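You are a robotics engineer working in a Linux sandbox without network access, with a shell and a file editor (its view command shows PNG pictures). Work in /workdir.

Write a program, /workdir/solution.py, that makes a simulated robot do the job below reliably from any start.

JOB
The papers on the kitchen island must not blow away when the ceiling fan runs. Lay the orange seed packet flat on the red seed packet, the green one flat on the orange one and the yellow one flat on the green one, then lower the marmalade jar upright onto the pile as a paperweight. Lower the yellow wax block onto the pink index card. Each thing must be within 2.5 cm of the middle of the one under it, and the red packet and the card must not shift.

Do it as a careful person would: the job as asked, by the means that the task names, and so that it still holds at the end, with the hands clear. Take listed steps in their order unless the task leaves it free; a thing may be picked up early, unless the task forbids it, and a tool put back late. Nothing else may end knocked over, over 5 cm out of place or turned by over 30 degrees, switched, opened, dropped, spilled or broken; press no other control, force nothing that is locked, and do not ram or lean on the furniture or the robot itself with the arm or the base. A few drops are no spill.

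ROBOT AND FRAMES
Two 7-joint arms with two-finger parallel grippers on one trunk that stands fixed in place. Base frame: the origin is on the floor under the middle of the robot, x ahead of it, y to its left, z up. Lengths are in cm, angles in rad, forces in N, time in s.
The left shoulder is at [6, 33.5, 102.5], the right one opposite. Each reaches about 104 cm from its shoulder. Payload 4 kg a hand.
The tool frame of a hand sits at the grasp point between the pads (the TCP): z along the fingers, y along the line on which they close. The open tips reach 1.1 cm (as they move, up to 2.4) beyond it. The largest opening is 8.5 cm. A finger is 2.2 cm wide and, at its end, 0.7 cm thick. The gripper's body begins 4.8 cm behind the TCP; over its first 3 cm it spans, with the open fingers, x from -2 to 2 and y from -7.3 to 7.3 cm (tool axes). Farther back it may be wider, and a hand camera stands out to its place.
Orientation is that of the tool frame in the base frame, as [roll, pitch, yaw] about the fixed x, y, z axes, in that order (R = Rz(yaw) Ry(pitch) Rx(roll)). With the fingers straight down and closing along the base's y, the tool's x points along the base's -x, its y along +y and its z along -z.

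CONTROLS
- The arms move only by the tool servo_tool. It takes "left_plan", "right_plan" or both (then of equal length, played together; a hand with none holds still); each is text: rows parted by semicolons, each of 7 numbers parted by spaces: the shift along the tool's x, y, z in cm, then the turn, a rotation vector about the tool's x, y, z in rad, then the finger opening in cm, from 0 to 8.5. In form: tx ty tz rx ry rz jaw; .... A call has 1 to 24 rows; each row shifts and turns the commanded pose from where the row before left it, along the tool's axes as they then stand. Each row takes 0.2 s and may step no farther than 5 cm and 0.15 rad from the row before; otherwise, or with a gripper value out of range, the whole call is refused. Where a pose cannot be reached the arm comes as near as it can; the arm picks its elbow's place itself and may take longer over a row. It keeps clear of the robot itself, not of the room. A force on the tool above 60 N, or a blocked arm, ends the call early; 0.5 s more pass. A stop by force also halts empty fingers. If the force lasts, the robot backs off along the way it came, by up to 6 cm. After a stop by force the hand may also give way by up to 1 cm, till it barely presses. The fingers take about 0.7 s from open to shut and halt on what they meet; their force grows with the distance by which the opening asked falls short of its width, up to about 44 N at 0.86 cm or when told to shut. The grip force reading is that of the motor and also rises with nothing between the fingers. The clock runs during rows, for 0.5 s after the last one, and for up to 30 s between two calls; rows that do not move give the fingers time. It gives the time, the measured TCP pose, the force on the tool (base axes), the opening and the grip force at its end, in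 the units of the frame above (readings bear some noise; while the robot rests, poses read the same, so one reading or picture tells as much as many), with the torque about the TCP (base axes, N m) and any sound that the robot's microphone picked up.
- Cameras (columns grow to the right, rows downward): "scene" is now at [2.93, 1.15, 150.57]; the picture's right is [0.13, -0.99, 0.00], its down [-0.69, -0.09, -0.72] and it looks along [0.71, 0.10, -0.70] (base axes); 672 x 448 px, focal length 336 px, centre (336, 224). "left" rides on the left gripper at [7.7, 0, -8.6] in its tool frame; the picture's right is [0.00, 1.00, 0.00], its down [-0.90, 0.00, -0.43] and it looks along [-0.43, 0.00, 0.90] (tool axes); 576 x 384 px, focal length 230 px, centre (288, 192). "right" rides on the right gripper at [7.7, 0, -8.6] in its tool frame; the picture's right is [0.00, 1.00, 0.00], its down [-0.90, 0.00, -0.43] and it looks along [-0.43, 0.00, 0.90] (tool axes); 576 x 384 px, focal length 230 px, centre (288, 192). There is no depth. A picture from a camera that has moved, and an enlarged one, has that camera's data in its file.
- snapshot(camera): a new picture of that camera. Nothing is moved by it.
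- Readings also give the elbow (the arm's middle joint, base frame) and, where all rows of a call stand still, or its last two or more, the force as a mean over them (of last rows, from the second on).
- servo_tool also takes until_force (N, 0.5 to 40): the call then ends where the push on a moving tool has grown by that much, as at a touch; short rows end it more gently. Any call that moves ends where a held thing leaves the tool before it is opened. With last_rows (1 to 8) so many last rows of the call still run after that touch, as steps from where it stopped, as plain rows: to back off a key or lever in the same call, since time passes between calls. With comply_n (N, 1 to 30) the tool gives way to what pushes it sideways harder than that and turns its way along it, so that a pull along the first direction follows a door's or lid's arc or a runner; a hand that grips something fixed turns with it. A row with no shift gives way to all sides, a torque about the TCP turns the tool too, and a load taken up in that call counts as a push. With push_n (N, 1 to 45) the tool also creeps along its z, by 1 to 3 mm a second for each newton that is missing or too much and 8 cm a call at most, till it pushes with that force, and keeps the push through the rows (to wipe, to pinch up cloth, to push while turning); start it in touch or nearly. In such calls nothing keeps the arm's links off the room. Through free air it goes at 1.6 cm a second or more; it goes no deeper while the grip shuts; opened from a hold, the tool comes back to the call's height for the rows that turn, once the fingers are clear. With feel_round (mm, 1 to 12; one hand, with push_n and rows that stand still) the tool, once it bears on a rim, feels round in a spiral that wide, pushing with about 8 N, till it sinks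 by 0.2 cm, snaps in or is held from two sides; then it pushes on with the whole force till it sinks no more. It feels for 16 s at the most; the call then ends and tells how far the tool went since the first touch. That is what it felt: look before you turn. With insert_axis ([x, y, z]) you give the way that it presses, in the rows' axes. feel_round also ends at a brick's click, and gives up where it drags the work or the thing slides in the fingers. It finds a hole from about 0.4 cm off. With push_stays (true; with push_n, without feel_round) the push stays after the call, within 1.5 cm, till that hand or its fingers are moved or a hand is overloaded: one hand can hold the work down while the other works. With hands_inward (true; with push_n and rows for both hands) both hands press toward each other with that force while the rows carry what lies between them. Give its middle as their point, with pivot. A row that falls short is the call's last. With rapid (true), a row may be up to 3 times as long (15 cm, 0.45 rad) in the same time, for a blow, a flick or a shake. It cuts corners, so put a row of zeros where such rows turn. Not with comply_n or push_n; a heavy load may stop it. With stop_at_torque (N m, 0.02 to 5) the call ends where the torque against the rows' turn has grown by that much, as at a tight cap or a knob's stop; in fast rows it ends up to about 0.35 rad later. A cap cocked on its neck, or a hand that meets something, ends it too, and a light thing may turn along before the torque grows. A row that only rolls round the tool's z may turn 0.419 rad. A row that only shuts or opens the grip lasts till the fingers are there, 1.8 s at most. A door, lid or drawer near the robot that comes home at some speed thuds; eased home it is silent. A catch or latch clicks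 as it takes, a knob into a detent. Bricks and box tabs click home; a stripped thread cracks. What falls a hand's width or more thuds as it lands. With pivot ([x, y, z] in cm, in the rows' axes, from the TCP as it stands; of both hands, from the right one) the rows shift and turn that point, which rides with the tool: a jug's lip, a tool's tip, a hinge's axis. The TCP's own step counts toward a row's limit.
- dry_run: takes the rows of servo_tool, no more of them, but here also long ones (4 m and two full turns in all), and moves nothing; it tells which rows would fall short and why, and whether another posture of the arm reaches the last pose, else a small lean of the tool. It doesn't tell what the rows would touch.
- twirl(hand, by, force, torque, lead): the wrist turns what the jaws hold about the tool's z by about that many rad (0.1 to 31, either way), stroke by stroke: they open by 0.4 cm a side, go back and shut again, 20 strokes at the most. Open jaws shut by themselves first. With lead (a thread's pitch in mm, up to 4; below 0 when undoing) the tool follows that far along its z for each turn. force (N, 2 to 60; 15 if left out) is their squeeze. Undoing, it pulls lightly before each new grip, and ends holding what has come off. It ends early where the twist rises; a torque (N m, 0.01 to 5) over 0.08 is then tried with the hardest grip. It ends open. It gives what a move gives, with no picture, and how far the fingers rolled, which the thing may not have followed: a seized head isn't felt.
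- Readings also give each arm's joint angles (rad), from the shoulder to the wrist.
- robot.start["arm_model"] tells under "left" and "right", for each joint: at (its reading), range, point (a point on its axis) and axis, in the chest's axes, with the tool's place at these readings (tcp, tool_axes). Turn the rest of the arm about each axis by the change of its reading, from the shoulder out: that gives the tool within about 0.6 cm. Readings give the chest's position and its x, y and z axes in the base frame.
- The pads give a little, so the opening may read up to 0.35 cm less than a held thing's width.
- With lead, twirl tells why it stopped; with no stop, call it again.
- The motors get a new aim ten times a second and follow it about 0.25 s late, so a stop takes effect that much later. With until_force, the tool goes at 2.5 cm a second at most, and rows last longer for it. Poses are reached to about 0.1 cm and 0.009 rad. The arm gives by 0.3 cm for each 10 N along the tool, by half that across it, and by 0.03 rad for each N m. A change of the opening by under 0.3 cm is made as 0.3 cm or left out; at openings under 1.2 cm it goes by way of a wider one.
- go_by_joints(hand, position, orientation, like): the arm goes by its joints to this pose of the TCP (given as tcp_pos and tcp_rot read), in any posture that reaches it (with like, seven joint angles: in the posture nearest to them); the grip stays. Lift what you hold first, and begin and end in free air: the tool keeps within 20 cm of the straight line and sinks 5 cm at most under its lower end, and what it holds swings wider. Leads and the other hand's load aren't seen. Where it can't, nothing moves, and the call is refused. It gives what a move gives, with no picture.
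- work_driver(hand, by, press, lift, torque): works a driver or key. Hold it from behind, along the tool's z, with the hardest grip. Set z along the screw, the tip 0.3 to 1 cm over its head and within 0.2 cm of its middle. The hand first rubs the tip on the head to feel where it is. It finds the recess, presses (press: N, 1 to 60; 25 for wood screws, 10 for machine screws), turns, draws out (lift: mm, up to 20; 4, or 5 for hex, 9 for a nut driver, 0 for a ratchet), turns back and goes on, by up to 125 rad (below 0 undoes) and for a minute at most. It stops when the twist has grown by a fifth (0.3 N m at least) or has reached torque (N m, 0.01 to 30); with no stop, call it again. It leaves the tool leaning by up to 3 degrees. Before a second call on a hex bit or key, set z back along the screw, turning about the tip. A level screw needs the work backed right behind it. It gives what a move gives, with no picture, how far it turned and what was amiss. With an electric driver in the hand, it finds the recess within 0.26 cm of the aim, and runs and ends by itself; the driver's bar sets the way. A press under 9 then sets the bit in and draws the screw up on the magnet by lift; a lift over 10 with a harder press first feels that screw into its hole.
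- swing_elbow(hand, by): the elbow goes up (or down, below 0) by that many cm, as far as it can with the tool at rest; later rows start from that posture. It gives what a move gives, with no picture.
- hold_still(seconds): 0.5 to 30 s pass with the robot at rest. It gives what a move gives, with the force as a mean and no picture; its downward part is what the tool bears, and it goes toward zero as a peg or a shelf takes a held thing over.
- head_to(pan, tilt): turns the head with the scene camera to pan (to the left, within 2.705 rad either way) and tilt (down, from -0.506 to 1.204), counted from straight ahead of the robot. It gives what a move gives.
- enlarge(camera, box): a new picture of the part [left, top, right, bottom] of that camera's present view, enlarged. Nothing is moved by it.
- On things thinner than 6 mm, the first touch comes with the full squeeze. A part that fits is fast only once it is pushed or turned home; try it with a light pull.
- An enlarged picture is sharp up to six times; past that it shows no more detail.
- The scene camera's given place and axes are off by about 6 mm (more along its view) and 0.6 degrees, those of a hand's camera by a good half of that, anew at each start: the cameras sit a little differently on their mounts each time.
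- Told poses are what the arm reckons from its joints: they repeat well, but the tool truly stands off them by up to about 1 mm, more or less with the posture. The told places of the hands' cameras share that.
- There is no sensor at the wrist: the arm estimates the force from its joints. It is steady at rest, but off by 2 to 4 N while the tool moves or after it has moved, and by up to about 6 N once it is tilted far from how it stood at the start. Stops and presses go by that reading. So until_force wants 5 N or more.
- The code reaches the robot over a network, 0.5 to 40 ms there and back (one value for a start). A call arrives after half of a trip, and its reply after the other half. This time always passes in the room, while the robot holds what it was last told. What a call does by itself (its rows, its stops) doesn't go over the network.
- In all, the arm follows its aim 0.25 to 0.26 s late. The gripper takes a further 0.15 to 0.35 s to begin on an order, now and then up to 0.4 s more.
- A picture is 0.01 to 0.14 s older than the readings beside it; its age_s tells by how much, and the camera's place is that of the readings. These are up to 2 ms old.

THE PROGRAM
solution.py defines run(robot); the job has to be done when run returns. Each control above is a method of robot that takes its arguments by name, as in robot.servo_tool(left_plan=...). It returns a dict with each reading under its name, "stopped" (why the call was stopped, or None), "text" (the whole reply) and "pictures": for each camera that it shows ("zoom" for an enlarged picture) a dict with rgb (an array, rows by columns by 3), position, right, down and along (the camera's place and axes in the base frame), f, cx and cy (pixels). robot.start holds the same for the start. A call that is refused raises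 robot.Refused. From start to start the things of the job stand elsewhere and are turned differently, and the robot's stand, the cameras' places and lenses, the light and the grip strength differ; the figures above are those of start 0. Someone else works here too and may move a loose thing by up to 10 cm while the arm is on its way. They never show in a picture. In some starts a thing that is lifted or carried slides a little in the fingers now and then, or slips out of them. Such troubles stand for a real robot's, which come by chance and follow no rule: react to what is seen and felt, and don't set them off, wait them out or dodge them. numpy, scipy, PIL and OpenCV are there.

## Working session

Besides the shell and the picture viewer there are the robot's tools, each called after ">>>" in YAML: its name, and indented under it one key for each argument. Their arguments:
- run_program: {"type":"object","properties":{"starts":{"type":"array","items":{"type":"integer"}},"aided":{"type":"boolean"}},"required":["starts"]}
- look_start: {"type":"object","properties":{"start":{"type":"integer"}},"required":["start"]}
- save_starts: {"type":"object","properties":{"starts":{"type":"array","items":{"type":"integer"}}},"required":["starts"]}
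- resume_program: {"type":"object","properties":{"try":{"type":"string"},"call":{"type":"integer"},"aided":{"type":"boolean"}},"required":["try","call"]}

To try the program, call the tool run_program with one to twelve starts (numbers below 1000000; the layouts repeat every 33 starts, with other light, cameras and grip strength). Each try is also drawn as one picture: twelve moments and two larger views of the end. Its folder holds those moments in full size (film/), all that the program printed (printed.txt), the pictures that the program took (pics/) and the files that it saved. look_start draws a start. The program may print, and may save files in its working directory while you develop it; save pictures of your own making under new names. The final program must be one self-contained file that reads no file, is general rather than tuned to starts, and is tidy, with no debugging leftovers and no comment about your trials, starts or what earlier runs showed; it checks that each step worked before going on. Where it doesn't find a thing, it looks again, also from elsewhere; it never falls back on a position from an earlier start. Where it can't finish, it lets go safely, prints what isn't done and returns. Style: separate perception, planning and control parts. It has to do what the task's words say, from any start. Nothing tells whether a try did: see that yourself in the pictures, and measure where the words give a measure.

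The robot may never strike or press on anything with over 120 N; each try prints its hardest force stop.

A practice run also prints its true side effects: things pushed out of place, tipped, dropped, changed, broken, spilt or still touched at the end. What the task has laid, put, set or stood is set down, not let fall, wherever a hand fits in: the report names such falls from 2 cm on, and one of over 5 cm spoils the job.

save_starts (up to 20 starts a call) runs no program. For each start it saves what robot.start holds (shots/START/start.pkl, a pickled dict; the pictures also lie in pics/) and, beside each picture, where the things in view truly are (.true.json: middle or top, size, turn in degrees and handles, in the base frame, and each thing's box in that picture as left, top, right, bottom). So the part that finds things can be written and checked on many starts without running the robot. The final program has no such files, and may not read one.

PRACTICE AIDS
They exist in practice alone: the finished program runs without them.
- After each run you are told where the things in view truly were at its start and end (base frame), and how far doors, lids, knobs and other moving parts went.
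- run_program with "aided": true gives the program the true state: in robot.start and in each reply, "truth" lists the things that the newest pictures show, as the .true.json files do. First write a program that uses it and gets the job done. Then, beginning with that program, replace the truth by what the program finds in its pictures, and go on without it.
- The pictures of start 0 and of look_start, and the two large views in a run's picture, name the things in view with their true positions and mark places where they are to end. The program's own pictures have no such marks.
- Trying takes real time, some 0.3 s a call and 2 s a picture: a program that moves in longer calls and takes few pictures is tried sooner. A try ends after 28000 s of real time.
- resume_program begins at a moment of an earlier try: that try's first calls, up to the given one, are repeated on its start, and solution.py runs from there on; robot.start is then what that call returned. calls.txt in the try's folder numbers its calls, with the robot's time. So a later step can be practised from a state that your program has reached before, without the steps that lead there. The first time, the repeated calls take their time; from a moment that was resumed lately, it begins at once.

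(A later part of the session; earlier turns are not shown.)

```bash
cd /workdir; cat runs/008_start12/trace.txt; ls runs/008_start12
```

```text
   7.8 jump l (24.00 66.00 24.00 h57 t0) err [0.01 0.   0.04] F [0.5, 0.2, 0.7] w 8.52 g 0
  15.8 jump r (24.00 -66.00 24.00 h-57 t0) err [ 0.01 -0.02 -0.01] F [0.5, 0.4, -0.3] w 8.52 g 0
  18.4 survey #3 mar(4.2) MOVED 99.0 [ 64.54 -13.42] z0.0 wax(3.9) MOVED 99.0 [ 65.12 -45.66] z0.0 ind(3.0) MOVED 99.0 [ 48.71 -40.86] z0.0 red(2.5) MOVED 99.0 [ 50.95 -11.96] z0.0 ora(2.6) MOVED 99.0 [45.37 11.75] z0.0 gre(4.9) MOVED 99.0 [79.73  7.93] z0.0 yel(3.5) MOVED 99.0 [ 67.66 -23.75] z0.0
  23.8 jump r (56.56 -18.76 18.00 h16 t17) err [ 0.02  0.03 -0.05] F [-0.6, -0.6, -0.9] w 8.52 g 0
  23.8 look #4 r mar*(0.1) wax*(0.4) ind(3.0) red*(0.2) ora*(0.4) gre(4.9) yel*(0.2)
  24.7 glide 1 r (57.78 -15.74 18.00 h19 t19) err [-0.05  0.02  0.02] F [1.0, 0.3, -0.4] w 8.52 g 0 
  24.7 look #5 r mar*(0.1) wax*(0.4) ind(3.0) red*(0.3) ora*(0.4) gre(4.9) yel*(0.2)
  26.8 jump r (45.85 -40.37 18.00 h-10 t6) err [-0.09 -0.07 -0.01] F [0.8, -0.3, 1.1] w 8.52 g 0
  26.8 look #6 r mar(0.1) wax(0.4) ind*(0.2) red*(0.3) ora(0.4) gre(4.9) yel*(0.2)
  29.8 jump r (24.00 -66.00 24.00 h-57 t0) err [-0.04  0.    0.02] F [-0.5, 0.9, 0.2] w 8.52 g 0
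  35.0 jump l (56.10 -10.96 18.00 h-42 t25) err [ 0.01 -0.05 -0.08] F [-0.5, -0.8, 1.3] w 8.52 g 0
  35.0 look #7 l mar*(0.1) wax(0.4) ind*(0.4) red*(0.2) ora(0.4) gre*(0.4) yel*(0.2)
  36.9 jump l (71.23 10.88 18.00 h-19 t25) err [-0.    0.04  0.  ] F [-1.2, -1.9, 2.7] w 8.52 g 0
  36.9 look #8 l mar(0.1) wax(0.4) ind(0.4) red*(0.2) ora(0.4) gre*(0.2) yel*(0.2)
  38.9 jump l (53.83 6.88 18.00 h-29 t19) err [-0.04 -0.03  0.06] F [-0.9, -1.3, 1.3] w 8.52 g 0
  38.9 look #9 l mar(0.1) wax(0.4) ind(0.4) red*(0.2) ora*(0.2) gre*(0.4) yel(0.2)
  40.6 glide 1 l (60.08 3.40 3.30 h-29 t15) err [ 0.08 -0.01  0.02] F [-1.8, 0.0, 1.1] w 8.52 g 0 
  46.1 feel_down True low -1.70 l (60.00 3.41 1.34 h-29 t15) err [0. 0. 0.] F [-0.3, -0.6, 2.0] w 8.52 g 0
  47.0 glide 1 l (60.00 3.41 3.84 h-29 t15) err [-0.01  0.01  0.05] F [0.1, -1.4, -0.6] w 8.52 g 0 
  47.0 feel_top 88.04
  47.0 in_place False orange packet 24.01 [44.71 11.46]
  49.6 glide 1 l (53.77 6.88 18.04 h-29 t19) err [ 0.11 -0.04 -0.09] F [-1.7, -1.3, 0.7] w 8.52 g 0 
  51.0 jump l (41.95 13.03 18.04 h-30 t7) err [ 0.01 -0.08 -0.02] F [-1.6, 1.2, 0.3] w 8.52 g 0
  51.0 look #10 l mar(0.1) wax(0.4) ind(0.4) red*(0.2) ora*(0.2) gre(0.4) yel(0.2)
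  53.2 glide 1 l (44.74 11.51 3.39 h0 t0) err [ 0.04  0.03 -0.09] F [-0.3, -0.5, -0.5] w 8.52 g 0 
  53.2 look #11 l mar(0.1) wax(0.4) ind(0.4) red(0.2) ora*(0.1) MOVED 9.6 [52.23  5.5 ] z0.0 gre(0.4) yel(0.2)
  55.2 glide 1 l (52.23 5.50 3.39 h1 t0) err [-0.02 -0.05 -0.05] F [-1.4, 0.9, -0.2] w 8.52 g 0 
  55.2 look #12 l mar(0.1) wax(0.4) ind(0.4) red*(0.2) ora*(0.1) gre(0.4) yel(0.2)
  55.2 can_follow True 
  55.2 line_up orange packet (52.28 5.32 1.19 h1 t0) cost 1.0 level 0.0
  57.2 glide 1 l (52.28 5.32 3.39 h1 t0) err [ 0.06 -0.02  0.03] F [0.0, 1.8, 0.4] w 8.52 g 0 
  63.0 feel_down True low 0.59 l (52.26 5.27 1.09 h1 t0) err [0. 0. 0.] F [0.0, 1.9, 1.4] w 8.52 g 0
  65.1 set_jaws 6.8 l (52.26 5.27 1.09 h1 t0) err [0.11 0.02 0.42] F [-1.0, 1.8, 6.5] w 7.47 g 22
  66.0 glide 1 l (52.26 5.27 3.29 h1 t0) err [ 0.    0.08 -0.03] F [0.9, -0.1, 1.1] w 7.47 g 22 
  66.0 look #13 l mar(0.1) wax(0.4) ind(0.4) red*(0.2) ora*(0.1) gre(0.4) yel(0.2)
  66.0 check_load orange packet off [-0.02 -0.04] turn 0 drop 1.47
  68.0 glide 2 l (51.44 -2.06 4.13 h-26 t-0) err [0. 0. 0.] F [-0.7, 1.6, 0.7] w 6.87 g 0 stopped in row 8 (left hand): the held thing left the tool; the commanded pose is now the measured one
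  68.0 PRINT Setback: the orange packet slipped out of the fingers
  69.8 set_jaws 8.5 l (51.44 -2.06 4.13 h-26 t-0) err [ 0.01  0.01 -0.02] F [-1.6, 0.9, 0.8] w 8.52 g 0
  71.1 glide 1 l (46.57 1.75 18.04 h-38 t16) err [-0.11 -0.06 -0.07] F [-0.1, 0.7, 1.3] w 8.52 g 0 
  71.1 look #14 l mar(0.1) wax(0.4) ind(0.4) red*(0.2) gre*(0.4) yel(0.2) ora*(0.2) MOVED 2.1 [51.45 -0.02] z0.0
  71.1 in_place False orange packet 11.69 [51.45 -0.02]
  72.4 glide 1 l (46.69 3.49 18.04 h-36 t15) err [-0.05  0.    0.01] F [-0.1, 0.6, 1.6] w 8.52 g 0 
  72.4 look #15 l mar(0.1) wax(0.4) ind(0.4) red*(0.2) gre*(0.4) yel(0.2) ora*(0.2)
  74.5 glide 1 l (50.47 0.36 3.39 h-20 t0) err [-0.04  0.05 -0.  ] F [-1.9, -0.5, 1.8] w 8.52 g 0 
  74.5 look #16 l mar(0.1) wax(0.4) ind(0.4) red*(0.2) gre(0.4) yel(0.2) ora*(0.1)
  74.5 can_follow True 
  74.5 line_up orange packet (50.70 0.17 1.19 h-20 t0) cost 1.6 level 0.0
  75.8 glide 1 l (50.70 0.17 3.39 h-20 t0) err [-0.03 -0.   -0.05] F [-1.6, 1.3, 1.3] w 8.52 g 0 
  81.8 feel_down True low 0.59 l (50.71 0.14 1.11 h-20 t0) err [0. 0. 0.] F [-1.7, 0.0, 0.4] w 8.52 g 0
  83.7 set_jaws 6.8 l (50.71 0.14 1.11 h-20 t0) err [ 0.05 -0.08  0.39] F [-0.7, -0.6, 4.7] w 7.47 g 23
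  84.6 glide 1 l (50.71 0.14 3.31 h-20 t0) err [-0.04  0.01 -0.07] F [-0.8, -0.3, 0.4] w 7.47 g 23 
  84.6 look #17 l mar(0.1) wax(0.4) ind(0.4) red*(0.2) gre(0.4) yel(0.2) ora*(0.1)
  84.6 check_load orange packet off [0.98 0.02] turn 0 drop 1.46
  87.5 glide 2 l (49.91 -10.94 4.10 h-62 t0) err [-0.09 -0.01 -0.05] F [1.1, 0.4, 0.3] w 7.47 g 22 
  87.5 look #18 l mar(0.1) wax(0.4) ind(0.4) red(0.2) gre(0.4) yel(0.2) ora*(0.1)
  87.5 check_load orange packet off [0.94 0.  ] turn -0 drop 1.46
  88.6 glide 1 l (49.94 -10.96 4.10 h-62 t0) err [-0.02  0.01 -0.04] F [1.7, -0.1, -0.3] w 7.47 g 23 
  93.3 feel_down True low 1.10 l (49.88 -10.92 1.91 h-62 t0) err [0. 0. 0.] F [0.4, 0.8, 1.9] w 7.47 g 22
  94.0 glide 1 l (49.88 -10.92 2.03 h-62 t0) err [ 0.02 -0.04 -0.04] F [0.6, 0.6, 0.2] w 7.47 g 22 
  95.9 set_jaws 8.5 l (49.88 -10.92 2.03 h-62 t0) err [ 0.01 -0.04 -0.04] F [0.0, 0.6, 0.1] w 8.52 g 0
  96.9 glide 1 l (49.88 -10.92 3.79 h-62 t0) err [ 0.02 -0.01 -0.01] F [-0.4, 0.0, -0.2] w 8.52 g 0 
  99.0 glide 1 l (44.77 -5.75 18.04 h-45 t20) err [ 0.02 -0.1  -0.03] F [0.7, -1.1, 3.1] w 8.52 g 0 
  99.0 look #19 l mar*(0.1) wax(0.4) ind(0.4) red(0.2) gre*(0.4) yel(0.2) ora*(0.2)
  99.0 in_place True orange packet 0.24 [ 50.17 -11.68]
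  99.0 in_place False green packet 34.48 [78.65  7.76]
 101.9 jump l (70.17 10.77 18.04 h-20 t25) err [-0.04 -0.05  0.09] F [-2.5, -1.8, 0.5] w 8.52 g 0
 101.9 look #20 l mar(0.1) wax(0.4) ind(0.4) red(0.2) gre*(0.2) yel*(0.2) ora*(0.2)
 104.9 glide 1 l (78.68 7.75 3.76 h0 t25) err [-0.03  0.03  0.01] F [0.1, 0.2, 1.5] w 8.52 g 0 
 104.9 look #21 l mar(0.1) wax(0.4) ind(0.4) red(0.2) gre*(0.1) yel(0.2) ora(0.2)
 104.9 can_follow True 
 104.9 line_up green packet (78.85 7.72 1.56 h0 t25) cost 2.1 level 0.0
 106.1 glide 1 l (78.85 7.72 3.76 h0 t25) err [0.02 0.03 0.  ] F [0.0, -0.9, 1.8] w 8.52 g 0 
 112.0 feel_down False low 0.96 l (78.86 7.77 0.96 h0 t25) err [ 0.01 -0.01  0.49] F [-2.6, 1.2, 8.8] w 8.55 g 2
 114.1 set_jaws 6.8 l (78.86 7.77 0.96 h0 t25) err [ 0.1  -0.09  0.88] F [-3.8, 0.3, 10.4] w 7.47 g 22
 115.0 glide 1 l (78.86 7.77 3.16 h0 t25) err [-0.02  0.03 -0.02] F [-0.6, -0.6, 1.1] w 7.47 g 21 
 115.0 look #22 l mar(0.1) wax(0.4) ind(0.4) red(0.2) gre*(0.1) yel(0.2) ora(0.2)
 115.0 check_load green packet off [-0.01 -0.02] turn 0 drop 1.80
 118.2 glide 3 l (55.17 1.34 4.85 h-42 t25) err [0. 0. 0.] F [0.5, -0.8, 2.0] w 6.84 g 0 stopped in row 14 (left hand): the held thing left the tool; the commanded pose is now the measured one
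 118.2 PRINT Setback: the green packet slipped out of the fingers
 120.0 set_jaws 8.5 l (55.17 1.34 4.85 h-42 t25) err [ 0.03  0.04 -0.01] F [0.7, -0.6, 2.3] w 8.52 g 0
 122.1 glide 1 l (49.79 4.86 18.04 h-33 t17) err [ 0.01 -0.14 -0.12] F [-0.9, 0.0, 0.8] w 8.52 g 0 
 122.1 look #23 l mar(0.1) wax(0.4) ind(0.4) red(0.2) yel(0.2) ora*(0.2) gre*(0.2) MOVED 6.8 [57.5   7.72] z0.0
 122.1 in_place False green packet 20.64 [57.5   7.72]
 123.5 glide 1 l (51.99 10.48 18.04 h-27 t16) err [-0.05 -0.09  0.01] F [-0.7, -1.5, 1.7] w 8.52 g 0 
 123.5 look #24 l mar(0.1) wax(0.4) ind(0.4) red(0.2) yel(0.2) ora*(0.3) gre*(0.2)
 125.5 glide 1 l (57.55 7.75 3.39 h-31 t0) err [ 0.03 -0.03 -0.01] F [-3.0, -0.5, 0.0] w 8.52 g 0 
 125.5 look #25 l mar(0.1) wax(0.4) ind(0.4) red(0.2) yel(0.2) ora(0.3) gre*(0.1)
 125.5 can_follow True 
 125.5 line_up green packet (57.74 7.67 1.19 h-31 t0) cost 0.9 level 0.0
 126.8 glide 1 l (57.74 7.67 3.39 h-31 t0) err [ 0.01 -0.09 -0.03] F [-3.1, 0.1, -1.0] w 8.52 g 0 
 132.6 feel_down True low 0.59 l (57.77 7.58 1.11 h-31 t0) err [0. 0. 0.] F [-0.5, 0.0, 0.7] w 8.52 g 0
 134.5 set_jaws 6.8 l (57.77 7.58 1.11 h-31 t0) err [-0.03 -0.22  0.41] F [-2.6, -2.6, 6.8] w 7.53 g 22
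 135.5 glide 1 l (57.77 7.58 3.31 h-31 t0) err [ 0.    0.03 -0.03] F [-1.0, -0.5, -0.7] w 7.53 g 21 
 135.5 look #26 l mar(0.1) wax(0.4) ind(0.4) red(0.2) yel(0.2) ora(0.3) gre*(0.1)
 135.5 check_load green packet off [-0.03 -0.  ] turn 1 drop 1.48
 138.5 glide 2 l (50.33 -11.60 4.52 h-62 t0) err [-0.05 -0.05 -0.19] F [0.1, 0.6, 1.5] w 7.53 g 22 
 138.5 look #27 l mar(0.1) wax(0.4) ind(0.4) red(0.2) yel(0.2) ora(0.3) gre*(0.1)
 138.5 check_load green packet off [ 0.03 -0.01] turn 1 drop 1.48
 139.6 glide 1 l (50.31 -11.55 4.52 h-62 t0) err [ 0.03  0.03 -0.15] F [-0.1, 0.4, 1.2] w 7.53 g 22 
 144.2 feel_down True low 1.52 l (50.34 -11.60 2.34 h-62 t0) err [0. 0. 0.] F [-1.0, 1.6, 2.8] w 7.53 g 22
 144.9 glide 1 l (50.34 -11.60 2.46 h-62 t0) err [ 0.02  0.1  -0.04] F [-0.2, 1.8, 0.6] w 7.53 g 22 
 146.8 set_jaws 8.5 l (50.34 -11.60 2.46 h-62 t0) err [ 0.01  0.1  -0.04] F [-0.6, 1.8, 0.7] w 8.52 g 0
 147.7 glide 1 l (50.34 -11.60 4.19 h-62 t0) err [-0.03  0.09 -0.03] F [0.3, 0.2, -0.4] w 8.52 g 0 
 149.2 glide 1 l (45.11 -6.28 18.04 h-45 t20) err [-0.14  0.05  0.02] F [-0.8, -1.0, 0.3] w 8.52 g 0 
 149.2 look #28 l mar(0.1) wax(0.4) ind(0.4) red(0.2) yel(0.2) ora(0.3) gre*(0.2)
 149.2 in_place True green packet 0.37 [ 50.15 -11.24]
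 149.2 in_place False yellow packet 20.61 [ 66.67 -23.57]
 154.5 jump l (24.00 66.00 24.04 h57 t0) err [ 0.03  0.   -0.07] F [-0.5, -0.9, 2.3] w 8.52 g 0
 158.1 jump r (59.71 -24.71 18.04 h9 t19) err [ 0.01  0.11 -0.03] F [-1.1, 0.5, -1.4] w 8.52 g 0
 158.1 look #29 r mar*(0.2) wax*(0.3) ind*(0.4) red(0.2) yel*(0.2) ora(0.3) gre*(0.2)
 160.5 glide 2 r (71.45 -23.80 3.39 h0 t0) err [-0.01 -0.02 -0.  ] F [-0.5, 1.7, 0.0] w 8.52 g 0 
 160.5 look #30 r mar(0.2) wax(0.3) ind(0.4) red(0.2) yel*(0.1) ora(0.3) gre(0.2)
 160.5 can_follow True 
 160.5 line_up yellow packet (70.94 -23.74 1.19 h0 t0) cost 3.7 level 0.0
 161.7 glide 1 r (70.94 -23.74 3.39 h0 t0) err [0.02 0.02 0.03] F [0.6, 1.4, -0.6] w 8.52 g 0 
 166.1 feel_down False low 0.59 r (70.94 -23.74 0.59 h0 t0) err [ 0.03 -0.    0.28] F [0.2, 0.2, 3.5] w 8.52 g 0
 168.4 set_jaws 6.8 r (70.94 -23.74 0.59 h0 t0) err [ 0.1  -0.04  0.68] F [0.6, 0.5, 7.6] w 7.53 g 22
 169.3 glide 1 r (70.94 -23.74 2.79 h0 t0) err [ 0.01 -0.   -0.05] F [1.0, 0.5, 0.1] w 7.53 g 22 
 169.3 look #31 r mar(0.2) wax(0.3) ind(0.4) red(0.2) yel*(0.4) ora(0.3) gre(0.2)
 169.3 check_load yellow packet off [-4.26  0.01] turn 0 drop 1.42
 177.9 glide 4 r (48.15 -7.49 4.86 h118 t0) err [ 0.02 -0.01 -0.06] F [0.4, 0.1, -0.5] w 7.53 g 22 
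 177.9 look #32 r mar(0.2) wax(0.3) ind(0.4) red(0.2) yel*(0.4) ora(0.3) gre(0.2)
 177.9 check_load yellow packet off [-4.14 -0.01] turn 0 drop 1.42
 179.0 glide 1 r (48.18 -7.60 4.86 h118 t0) err [ 0.06 -0.03 -0.07] F [0.7, 0.4, 1.0] w 7.53 g 22 
 184.0 feel_down True low 1.86 r (48.25 -7.60 2.48 h118 t0) err [0. 0. 0.] F [0.7, 0.2, 1.5] w 7.53 g 22
 184.7 glide 1 r (48.25 -7.60 2.60 h118 t0) err [-0.06 -0.08 -0.11] F [0.5, 1.2, 0.6] w 7.53 g 22 
 186.6 set_jaws 8.5 r (48.25 -7.60 2.60 h118 t0) err [-0.06 -0.08 -0.1 ] F [0.4, 1.1, -0.1] w 8.52 g 0
 187.6 glide 1 r (48.25 -7.60 4.59 h118 t0) err [-0.08 -0.07 -0.03] F [1.1, 1.5, -1.0] w 8.52 g 0 
 190.5 glide 1 r (44.56 -9.86 18.04 h32 t10) err [-0.04 -0.02 -0.02] F [0.0, 0.4, 0.0] w 8.52 g 0 
 191.2 glide 1 r (46.31 -13.18 18.04 h27 t10) err [-0.02 -0.07 -0.04] F [0.2, -0.1, -1.9] w 8.52 g 0 
 191.2 look #33 r mar*(0.2) wax(0.3) ind*(0.4) red(0.2) ora(0.3) gre(0.2) yel*(0.2)
 191.2 in_place True yellow packet 0.44 [ 50.32 -11.65]
 191.2 in_place False marmalade jar 13.49 [ 63.67 -13.56]
 192.8 glide 1 r (57.10 -15.83 18.04 h19 t19) err [-0.05 -0.08 -0.07] F [-0.4, 0.8, -0.4] w 8.52 g 0 
 192.8 look #34 r mar*(0.1) wax*(0.3) ind(0.4) red(0.2) ora(0.3) gre(0.2) yel*(0.2)
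 195.4 glide 1 r (63.62 -13.45 12.49 h60 t0) err [-0.09 -0.05 -0.05] F [-0.6, 0.9, 0.2] w 8.52 g 0 
 195.4 look #35 r mar*(0.1) wax(0.3) ind(0.4) red(0.2) ora(0.3) gre(0.2) yel*(0.3)
 195.4 can_follow True 
 195.4 line_up marmalade jar (63.76 -13.38 6.54 h60 t0) cost 0.6 level 6.5
 196.6 glide 1 r (63.76 -13.38 12.49 h60 t0) err [-0.13 -0.06 -0.07] F [-0.2, 0.5, -0.5] w 8.52 g 0 
 200.2 feel_down False low 6.54 r (63.76 -13.38 6.54 h60 t0) err [-0.1  -0.02 -0.19] F [-0.2, -0.2, 0.8] w 8.52 g 0
 202.1 set_jaws 5.0 r (63.76 -13.38 6.54 h60 t0) err [-0.05 -0.06 -0.14] F [0.5, 0.9, 0.0] w 6.81 g 22
 203.4 glide 3 r (63.76 -13.38 8.74 h60 t0) err [-0.09 -0.05 -0.14] F [0.0, 0.7, -3.6] w 6.81 g 22 
 203.4 look #36 r mar(0.5) wax(0.3) ind(0.4) red(0.2) ora(0.3) gre(0.2) yel*(0.4)
 203.4 check_load marmalade jar off [ 0.07 -0.  ] turn 0 drop 6.36
 206.7 glide 12 r (57.19 -7.13 10.20 h60 t0) err [-0.02  0.   -0.12] F [1.2, 0.6, -3.2] w 6.81 g 22 
 207.6 glide 1 r (56.37 -7.70 10.20 h60 t0) err [-0.04 -0.09 -0.12] F [1.3, 1.0, -4.2] w 6.81 g 23 
 208.6 glide 1 r (55.56 -8.26 10.20 h60 t0) err [-0.05 -0.06 -0.11] F [1.2, -0.2, -4.4] w 6.81 g 23 
 209.5 glide 1 r (54.74 -8.82 10.20 h60 t0) err [-0.04 -0.05 -0.13] F [0.8, 1.2, -4.0] w 6.81 g 22 
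 210.4 glide 1 r (53.93 -9.39 10.20 h60 t0) err [-0.04 -0.03 -0.13] F [0.5, 0.8, -4.2] w 6.81 g 23 
 211.3 glide 1 r (53.12 -9.95 10.20 h60 t0) err [-0.02 -0.03 -0.1 ] F [0.6, 1.2, -4.7] w 6.81 g 22 
 212.3 glide 1 r (52.30 -10.52 10.20 h60 t0) err [-0.01 -0.1  -0.1 ] F [-0.3, 0.4, -3.5] w 6.81 g 23 
 213.2 glide 1 r (51.49 -11.08 10.20 h60 t0) err [ 0.   -0.1  -0.16] F [-0.2, 0.7, -4.3] w 6.81 g 23 
 214.1 glide 1 r (50.67 -11.65 10.20 h60 t0) err [ 0.02 -0.04 -0.12] F [0.5, 1.1, -3.8] w 6.81 g 23 
 214.1 look #37 r mar(0.5) wax(0.3) ind(0.4) red(0.2) ora(0.3) gre(0.2) yel*(0.2)
 214.1 check_load marmalade jar off [ 0.07 -0.  ] turn 0 drop 6.36
 215.2 glide 1 r (50.28 -11.48 10.20 h60 t0) err [ 0.   -0.09 -0.18] F [0.3, 1.3, -4.4] w 6.81 g 23 
 219.9 feel_down True low 6.00 r (50.30 -11.56 7.95 h60 t0) err [0. 0. 0.] F [2.0, 0.2, -1.1] w 6.81 g 23
 221.8 set_jaws 8.5 r (50.30 -11.56 7.95 h60 t0) err [ 0.01  0.02 -0.08] F [0.8, 0.9, -1.6] w 8.52 g 0
 223.3 glide 1 r (50.30 -11.56 14.09 h60 t0) err [-0.08 -0.06 -0.12] F [-0.2, 0.1, -1.3] w 8.52 g 0 
 224.9 glide 1 r (46.45 -13.47 18.04 h26 t10) err [-0.1  -0.07 -0.14] F [-0.1, 0.0, -0.9] w 8.52 g 0 
 226.2 jump r (51.88 -24.83 18.04 h11 t12) err [-0.   -0.05  0.04] F [0.3, 0.5, -1.2] w 8.52 g 0
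 226.2 look #38 r wax*(0.3) ind*(0.3) red(0.2) ora(0.3) gre(0.2) yel*(0.2) mar*(0.3)
 226.2 in_place True marmalade jar 0.55 [ 50.48 -11.94]
 226.2 in_place False wax block 16.83 [ 64.07 -45.15]
 228.3 jump r (57.66 -43.87 18.04 h-11 t17) err [ 0.   -0.06 -0.  ] F [0.7, 0.6, -1.4] w 8.52 g 0
 228.3 look #39 r wax*(0.2) ind*(0.2) red(0.2) ora(0.3) gre(0.2) yel(0.2) mar(0.3)
 231.6 glide 1 r (64.00 -45.32 5.59 h66 t0) err [ 0.03  0.02 -0.  ] F [-0.5, 0.8, -0.9] w 8.52 g 0 
 231.6 look #40 r wax*(0.1) ind*(0.4) red(0.2) ora(0.3) gre(0.2) yel(0.2) mar(0.3)
 231.6 can_follow True 
 231.6 line_up wax block (64.13 -45.10 2.55 h66 t0) cost 0.7 level 0.6
 232.7 glide 1 r (64.13 -45.10 5.59 h66 t0) err [ 0.04 -0.02 -0.01] F [-0.2, -0.3, -0.3] w 8.52 g 0 
 234.8 feel_down False low 2.55 r (64.13 -45.10 2.55 h66 t0) err [ 0.   -0.    0.01] F [0.0, 0.1, 0.0] w 8.52 g 0
 237.0 set_jaws 4.4 r (64.13 -45.10 2.55 h66 t0) err [ 0.   -0.    0.02] F [0.3, 0.0, 0.2] w 5.61 g 23
 238.3 glide 3 r (64.13 -45.10 4.75 h66 t0) err [ 0.   -0.   -0.03] F [0.2, -0.2, -1.0] w 5.61 g 23 
 238.3 look #41 r wax*(0.1) ind*(0.4) red(0.2) ora(0.3) gre(0.2) yel(0.2) mar(0.3)
 238.3 check_load wax block off [0.1  0.01] turn 0 drop 2.53
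 241.4 glide 11 r (55.62 -42.73 6.37 h72 t0) err [ 0.01 -0.03  0.03] F [-0.3, 0.9, -1.3] w 5.61 g 22 
 242.3 glide 1 r (54.67 -42.47 6.37 h73 t0) err [ 0.01 -0.03  0.02] F [-0.3, -0.2, -1.7] w 5.61 g 23 
 243.2 glide 1 r (53.72 -42.21 6.37 h74 t0) err [ 0.02 -0.    0.01] F [0.6, 0.1, -2.2] w 5.61 g 23 
 244.2 glide 1 r (52.78 -41.95 6.37 h74 t0) err [-0.02  0.01 -0.01] F [0.2, 0.1, -1.4] w 5.61 g 23 
 245.1 glide 1 r (51.83 -41.68 6.37 h75 t0) err [ 0.04  0.   -0.  ] F [0.8, -0.5, -1.3] w 5.61 g 23 
 246.0 glide 1 r (50.89 -41.42 6.37 h76 t0) err [ 0.01  0.01 -0.05] F [-1.3, -0.2, -1.3] w 5.61 g 22 
 246.9 glide 1 r (49.94 -41.16 6.37 h76 t0) err [0.02 0.04 0.03] F [0.3, 0.2, -1.5] w 5.61 g 23 
 247.9 glide 1 r (48.99 -40.90 6.37 h77 t0) err [ 0.01  0.03 -0.02] F [0.6, 0.9, -1.3] w 5.61 g 22 
 248.8 glide 1 r (48.05 -40.63 6.37 h78 t0) err [ 0.06 -0.06 -0.  ] F [0.0, 1.4, -2.2] w 5.61 g 23 
 248.8 look #42 r wax*(0.2) ind*(0.3) red(0.2) ora(0.3) gre(0.2) yel(0.2) mar(0.3)
 248.8 check_load wax block off [-0.04  0.06] turn 0 drop 2.53
 249.9 glide 1 r (47.85 -40.41 6.37 h78 t0) err [0.06 0.02 0.03] F [0.9, 0.5, -1.6] w 5.61 g 23 
 255.7 feel_down True low 0.77 r (47.89 -40.41 2.85 h78 t0) err [0. 0. 0.] F [-1.0, -0.2, 0.3] w 5.61 g 23
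 257.8 set_jaws 8.5 r (47.89 -40.41 2.85 h78 t0) err [0. 0. 0.] F [-0.7, -0.1, -0.1] w 8.52 g 0
 258.9 glide 1 r (47.89 -40.41 5.79 h78 t0) err [-0.02  0.02 -0.01] F [0.7, 0.5, -0.9] w 8.52 g 0 
 261.9 glide 1 r (45.22 -39.97 18.04 h-9 t5) err [-0.03  0.04  0.04] F [0.0, 0.1, 0.0] w 8.52 g 0 
 261.9 look #43 r ind*(0.3) red(0.2) ora(0.3) gre(0.2) yel*(0.2) mar(0.3) wax*(0.2)
 261.9 in_place True wax block 0.17 [ 47.88 -40.67]
 263.8 jump r (51.91 -25.37 18.04 h10 t12) err [ 0.03  0.04 -0.01] F [0.0, 0.6, -1.1] w 8.52 g 0
 263.8 look #44 r ind*(0.3) red(0.2) ora(0.3) gre(0.2) yel*(0.2) mar*(0.3) wax*(0.2)
 263.8 in_place True marmalade jar 0.53 [ 50.47 -11.92]
 267.7 jump r (24.00 -66.00 24.04 h-57 t0) err [ 0.01 -0.03  0.04] F [0.1, 1.0, -0.6] w 8.52 g 0
 267.7 in_place True orange packet 0.23 [ 50.31 -11.58]
 267.7 in_place True green packet 0.37 [ 50.15 -11.24]
 267.7 in_place True yellow packet 0.24 [ 50.31 -11.42]
 267.7 in_place True marmalade jar 0.53 [ 50.47 -11.92]
 267.7 in_place True wax block 0.17 [ 47.88 -40.67]
 267.7 cpu 11 pics 45
calls.txt
film
film.png
log.pkl
pics
printed.txt
solution.py
trace.txt
```

View /workdir/runs/008_start12/film.png

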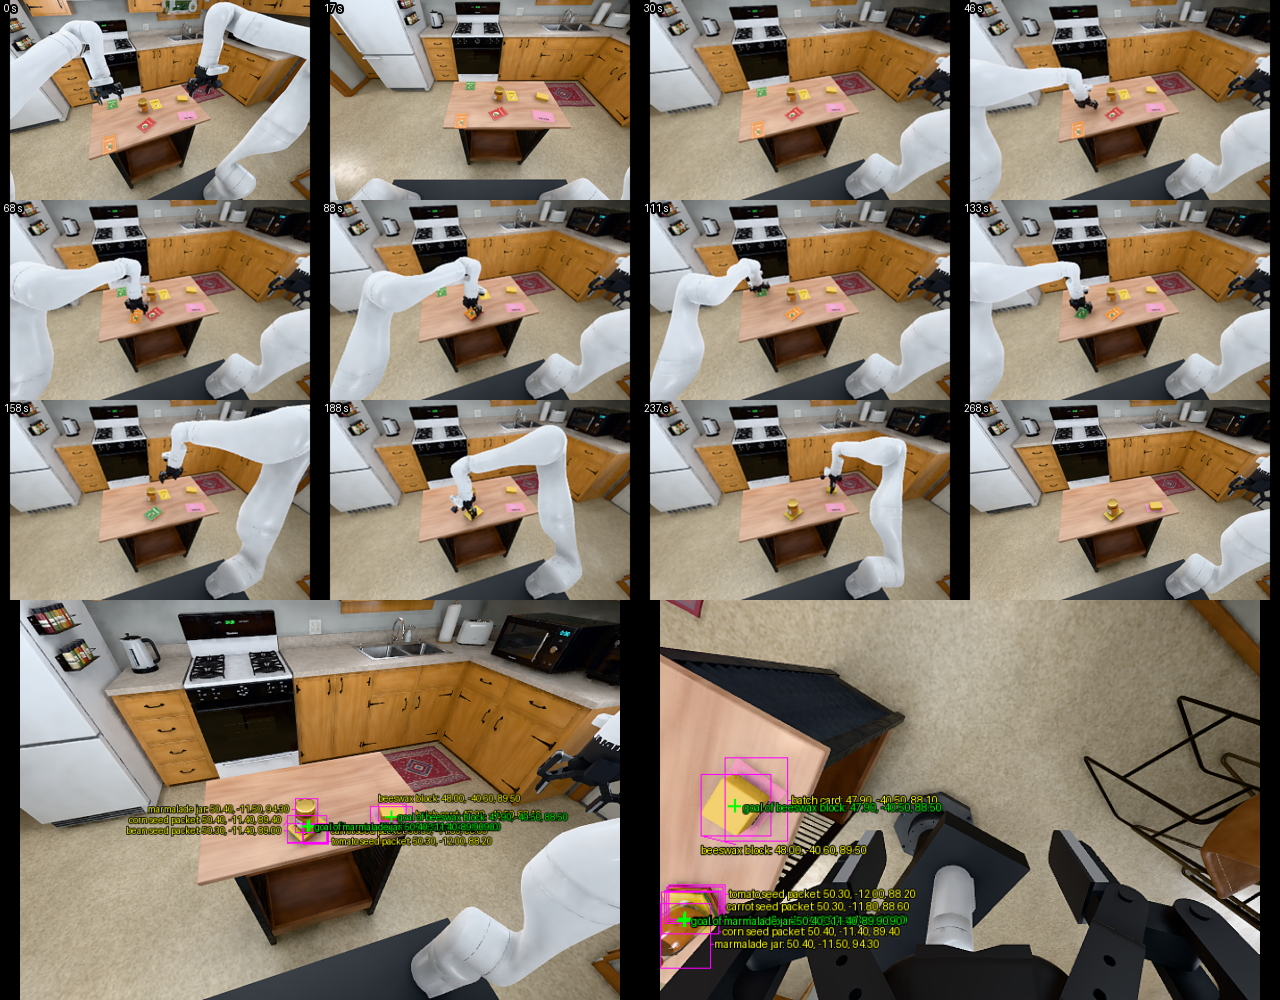

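>>> run_program:
  starts: [69,70,72,75,77,86,91,94]

```text
start 69: the program ran to its end; ended at 271 s after 176 calls; force stops 0; side effects: none; picture: runs/009_start69/film.png
truly, at the start (base frame, cm): carrot seed packet middle [60.8, 19.8, 88.2], turned -90.0 degrees; tomato seed packet middle [79.3, 24.9, 88.2], turned -20.0 degrees; bean seed packet middle [74.7, 40.3, 88.2], turned -90.0 degrees; corn seed packet middle [68.5, -24.7, 88.2], turned -90.0 degrees; marmalade jar middle [75.1, 6.2, 92.7], turned 111.0 degrees; beeswax block middle [83.2, -20.8, 89.3], turned -101.0 degrees; batch card middle [54.7, -13.5, 88.1], turned 26.0 degrees
truly, at the end (base frame, cm): carrot seed packet middle [79.0, 24.8, 88.6], turned -61.0 degrees; tomato seed packet middle [79.4, 24.9, 88.2], turned -20.0 degrees; bean seed packet middle [78.9, 25.0, 89.0], turned -60.0 degrees; corn seed packet middle [78.6, 25.2, 89.4], turned -60.0 degrees; marmalade jar middle [78.6, 24.9, 94.3], turned 111.0 degrees; beeswax block middle [54.8, -13.4, 89.5], turned -115.0 degrees; batch card middle [54.7, -13.5, 88.1], turned 26.0 degrees

start 70: the program ran to its end; ended at 299 s after 204 calls; force stops 0; side effects: none; picture: runs/009_start70/film.png
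truly, at the start (base frame, cm): carrot seed packet middle [57.4, 25.2, 88.2], turned -90.0 degrees; tomato seed packet middle [50.4, 2.7, 88.2], turned -174.0 degrees; bean seed packet middle [84.4, 29.8, 88.2], turned -90.0 degrees; corn seed packet middle [61.1, -1.8, 88.2], turned -90.0 degrees; marmalade jar middle [74.6, -2.0, 92.7], turned -104.0 degrees; beeswax block middle [83.1, -28.9, 89.3], turned -70.0 degrees; batch card middle [50.6, -16.1, 88.1], turned 31.0 degrees
truly, at the end (base frame, cm): carrot seed packet middle [50.7, 3.5, 88.6], turned -174.0 degrees; tomato seed packet middle [50.5, 2.6, 88.2], turned -173.0 degrees; bean seed packet middle [51.4, 1.9, 89.0], turned -174.0 degrees; corn seed packet middle [50.9, 2.2, 89.4], turned -174.0 degrees; marmalade jar middle [51.0, 2.0, 94.3], turned -104.0 degrees; beeswax block middle [50.7, -16.1, 89.5], turned 31.0 degrees; batch card middle [50.6, -16.1, 88.1], turned 31.0 degrees
Setback: the yellow packet slipped out of the fingers
Setback: the wax block slipped out of the fingers
Setback: the wax block slipped out of the fingers

start 72: the program ran to its end; ended at 214 s after 149 calls; force stops 0; side effects: none; picture: runs/009_start72/film.png
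truly, at the start (base frame, cm): carrot seed packet middle [45.3, 21.8, 88.2], turned -90.0 degrees; tomato seed packet middle [57.3, 17.2, 88.2], turned 72.0 degrees; bean seed packet middle [64.8, 36.5, 88.2], turned -90.0 degrees; corn seed packet middle [79.3, -0.9, 88.2], turned -90.0 degrees; marmalade jar middle [71.6, 9.0, 92.7], turned -172.0 degrees; beeswax block middle [68.8, -2.1, 89.3], turned 53.0 degrees; batch card middle [58.7, -1.5, 88.1], turned -79.0 degrees
truly, at the end (base frame, cm): carrot seed packet middle [57.2, 17.3, 88.6], turned -109.0 degrees; tomato seed packet middle [57.4, 17.1, 88.2], turned 72.0 degrees; bean seed packet middle [56.9, 17.8, 89.0], turned -108.0 degrees; corn seed packet middle [56.6, 18.0, 89.4], turned -108.0 degrees; marmalade jar middle [56.9, 17.9, 94.3], turned -172.0 degrees; beeswax block middle [58.6, -1.6, 89.5], turned 100.0 degrees; batch card middle [58.7, -1.5, 88.1], turned -79.0 degrees

start 75: the program ran to its end; ended at 243 s after 153 calls; force stops 0; side effects: none; picture: runs/009_start75/film.png
truly, at the start (base frame, cm): carrot seed packet middle [62.1, 50.0, 88.2], turned -90.0 degrees; tomato seed packet middle [52.8, 32.9, 88.2], turned -109.0 degrees; bean seed packet middle [77.5, 35.7, 88.2], turned -90.0 degrees; corn seed packet middle [78.0, 6.0, 88.2], turned -90.0 degrees; marmalade jar middle [75.0, 24.9, 92.7], turned 99.0 degrees; beeswax block middle [72.3, -13.2, 89.3], turned 164.0 degrees; batch card middle [48.7, 0.9, 88.1], turned 74.0 degrees
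truly, at the end (base frame, cm): carrot seed packet middle [53.2, 32.8, 88.6], turned -109.0 degrees; tomato seed packet middle [52.8, 32.9, 88.2], turned -109.0 degrees; bean seed packet middle [53.3, 32.8, 89.0], turned -109.0 degrees; corn seed packet middle [53.5, 32.8, 89.4], turned -109.0 degrees; marmalade jar middle [53.6, 32.9, 94.3], turned 99.0 degrees; beeswax block middle [48.8, 0.9, 89.5], turned -105.0 degrees; batch card middle [48.7, 0.9, 88.1], turned 74.0 degrees

start 77: the program ran to its end; ended at 263 s after 156 calls; force stops 0; side effects: none; picture: runs/009_start77/film.png
truly, at the start (base frame, cm): carrot seed packet middle [69.9, 30.5, 88.2], turned -90.0 degrees; tomato seed packet middle [77.5, 7.3, 88.2], turned -2.0 degrees; bean seed packet middle [89.4, 40.5, 88.2], turned -90.0 degrees; corn seed packet middle [91.6, -28.5, 88.2], turned -90.0 degrees; marmalade jar middle [90.0, 25.9, 92.7], turned -101.0 degrees; beeswax block middle [64.5, -23.6, 89.3], turned -6.0 degrees; batch card middle [89.5, -0.5, 88.1], turned 83.0 degrees
truly, at the end (base frame, cm): carrot seed packet middle [77.6, 7.5, 88.6], turned -105.0 degrees; tomato seed packet middle [77.5, 7.3, 88.2], turned -2.0 degrees; bean seed packet middle [77.6, 7.6, 89.0], turned -105.0 degrees; corn seed packet middle [77.6, 7.5, 89.4], turned -90.0 degrees; marmalade jar middle [77.6, 7.6, 94.3], turned -101.0 degrees; beeswax block middle [89.7, -0.5, 89.5], turned 45.0 degrees; batch card middle [89.5, -0.5, 88.1], turned 83.0 degrees

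start 86: the program ran to its end; ended at 241 s after 157 calls; force stops 0; side effects: none; picture: runs/009_start86/film.png
truly, at the start (base frame, cm): carrot seed packet middle [80.9, 35.0, 88.2], turned -90.0 degrees; tomato seed packet middle [69.0, 1.4, 88.2], turned 56.0 degrees; bean seed packet middle [67.7, 18.2, 88.2], turned -90.0 degrees; corn seed packet middle [78.1, -25.8, 88.2], turned -90.0 degrees; marmalade jar middle [85.4, 22.2, 92.7], turned -100.0 degrees; beeswax block middle [89.1, -21.8, 89.3], turned -117.0 degrees; batch card middle [69.2, -13.2, 88.1], turned -148.0 degrees
truly, at the end (base frame, cm): carrot seed packet middle [69.4, 1.2, 88.6], turned -124.0 degrees; tomato seed packet middle [69.1, 1.4, 88.2], turned 56.0 degrees; bean seed packet middle [69.2, 1.3, 89.0], turned -125.0 degrees; corn seed packet middle [69.1, 1.1, 89.4], turned -90.0 degrees; marmalade jar middle [69.2, 1.3, 94.3], turned -100.0 degrees; beeswax block middle [69.2, -13.2, 89.5], turned -148.0 degrees; batch card middle [69.2, -13.2, 88.1], turned -148.0 degrees

start 91: the program ran to its end; ended at 243 s after 161 calls; force stops 0; side effects: none; picture: runs/009_start91/film.png
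truly, at the start (base frame, cm): carrot seed packet middle [43.3, 29.9, 88.2], turned -90.0 degrees; tomato seed packet middle [35.6, 8.5, 88.2], turned 91.0 degrees; bean seed packet middle [54.8, 12.0, 88.2], turned -90.0 degrees; corn seed packet middle [37.5, -3.8, 88.2], turned -90.0 degrees; marmalade jar middle [41.9, 19.2, 92.7], turned 77.0 degrees; beeswax block middle [49.5, -31.3, 89.3], turned -57.0 degrees; batch card middle [30.8, -26.9, 88.1], turned 87.0 degrees
truly, at the end (base frame, cm): carrot seed packet middle [35.8, 8.4, 88.6], turned -135.0 degrees; tomato seed packet middle [35.7, 8.4, 88.2], turned 91.0 degrees; bean seed packet middle [35.7, 8.2, 89.0], turned -75.0 degrees; corn seed packet middle [35.8, 8.1, 89.4], turned -74.0 degrees; marmalade jar middle [35.7, 8.0, 94.3], turned 77.0 degrees; beeswax block middle [30.8, -27.0, 89.5], turned -92.0 degrees; batch card middle [30.8, -26.9, 88.1], turned 87.0 degrees

start 94: the program ran to its end; ended at 343 s after 223 calls; force stops 0; side effects: none; picture: runs/009_start94/film.png
truly, at the start (base frame, cm): carrot seed packet middle [71.6, 41.8, 88.2], turned -90.0 degrees; tomato seed packet middle [68.3, 13.7, 88.2], turned 97.0 degrees; bean seed packet middle [89.4, 41.7, 88.2], turned -90.0 degrees; corn seed packet middle [82.6, -21.8, 88.2], turned -90.0 degrees; marmalade jar middle [85.8, 32.6, 92.7], turned 94.0 degrees; beeswax block middle [60.4, -12.2, 89.3], turned -110.0 degrees; batch card middle [54.8, 4.7, 88.1], turned -64.0 degrees
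truly, at the end (base frame, cm): carrot seed packet middle [70.5, 4.7, 88.6], turned -83.0 degrees; tomato seed packet middle [70.7, 4.6, 88.2], turned 97.0 degrees; bean seed packet middle [70.3, 4.8, 89.0], turned -83.0 degrees; corn seed packet middle [70.2, 4.8, 89.4], turned -84.0 degrees; marmalade jar middle [70.9, 4.7, 94.3], turned 105.0 degrees; beeswax block middle [54.9, 4.7, 89.5], turned -65.0 degrees; batch card middle [54.8, 4.7, 88.1], turned -64.0 degrees
Setback: the orange packet slipped out of the fingers
Setback: the yellow packet slipped out of the fingers
Setback: the yellow packet slipped out of the fingers
```

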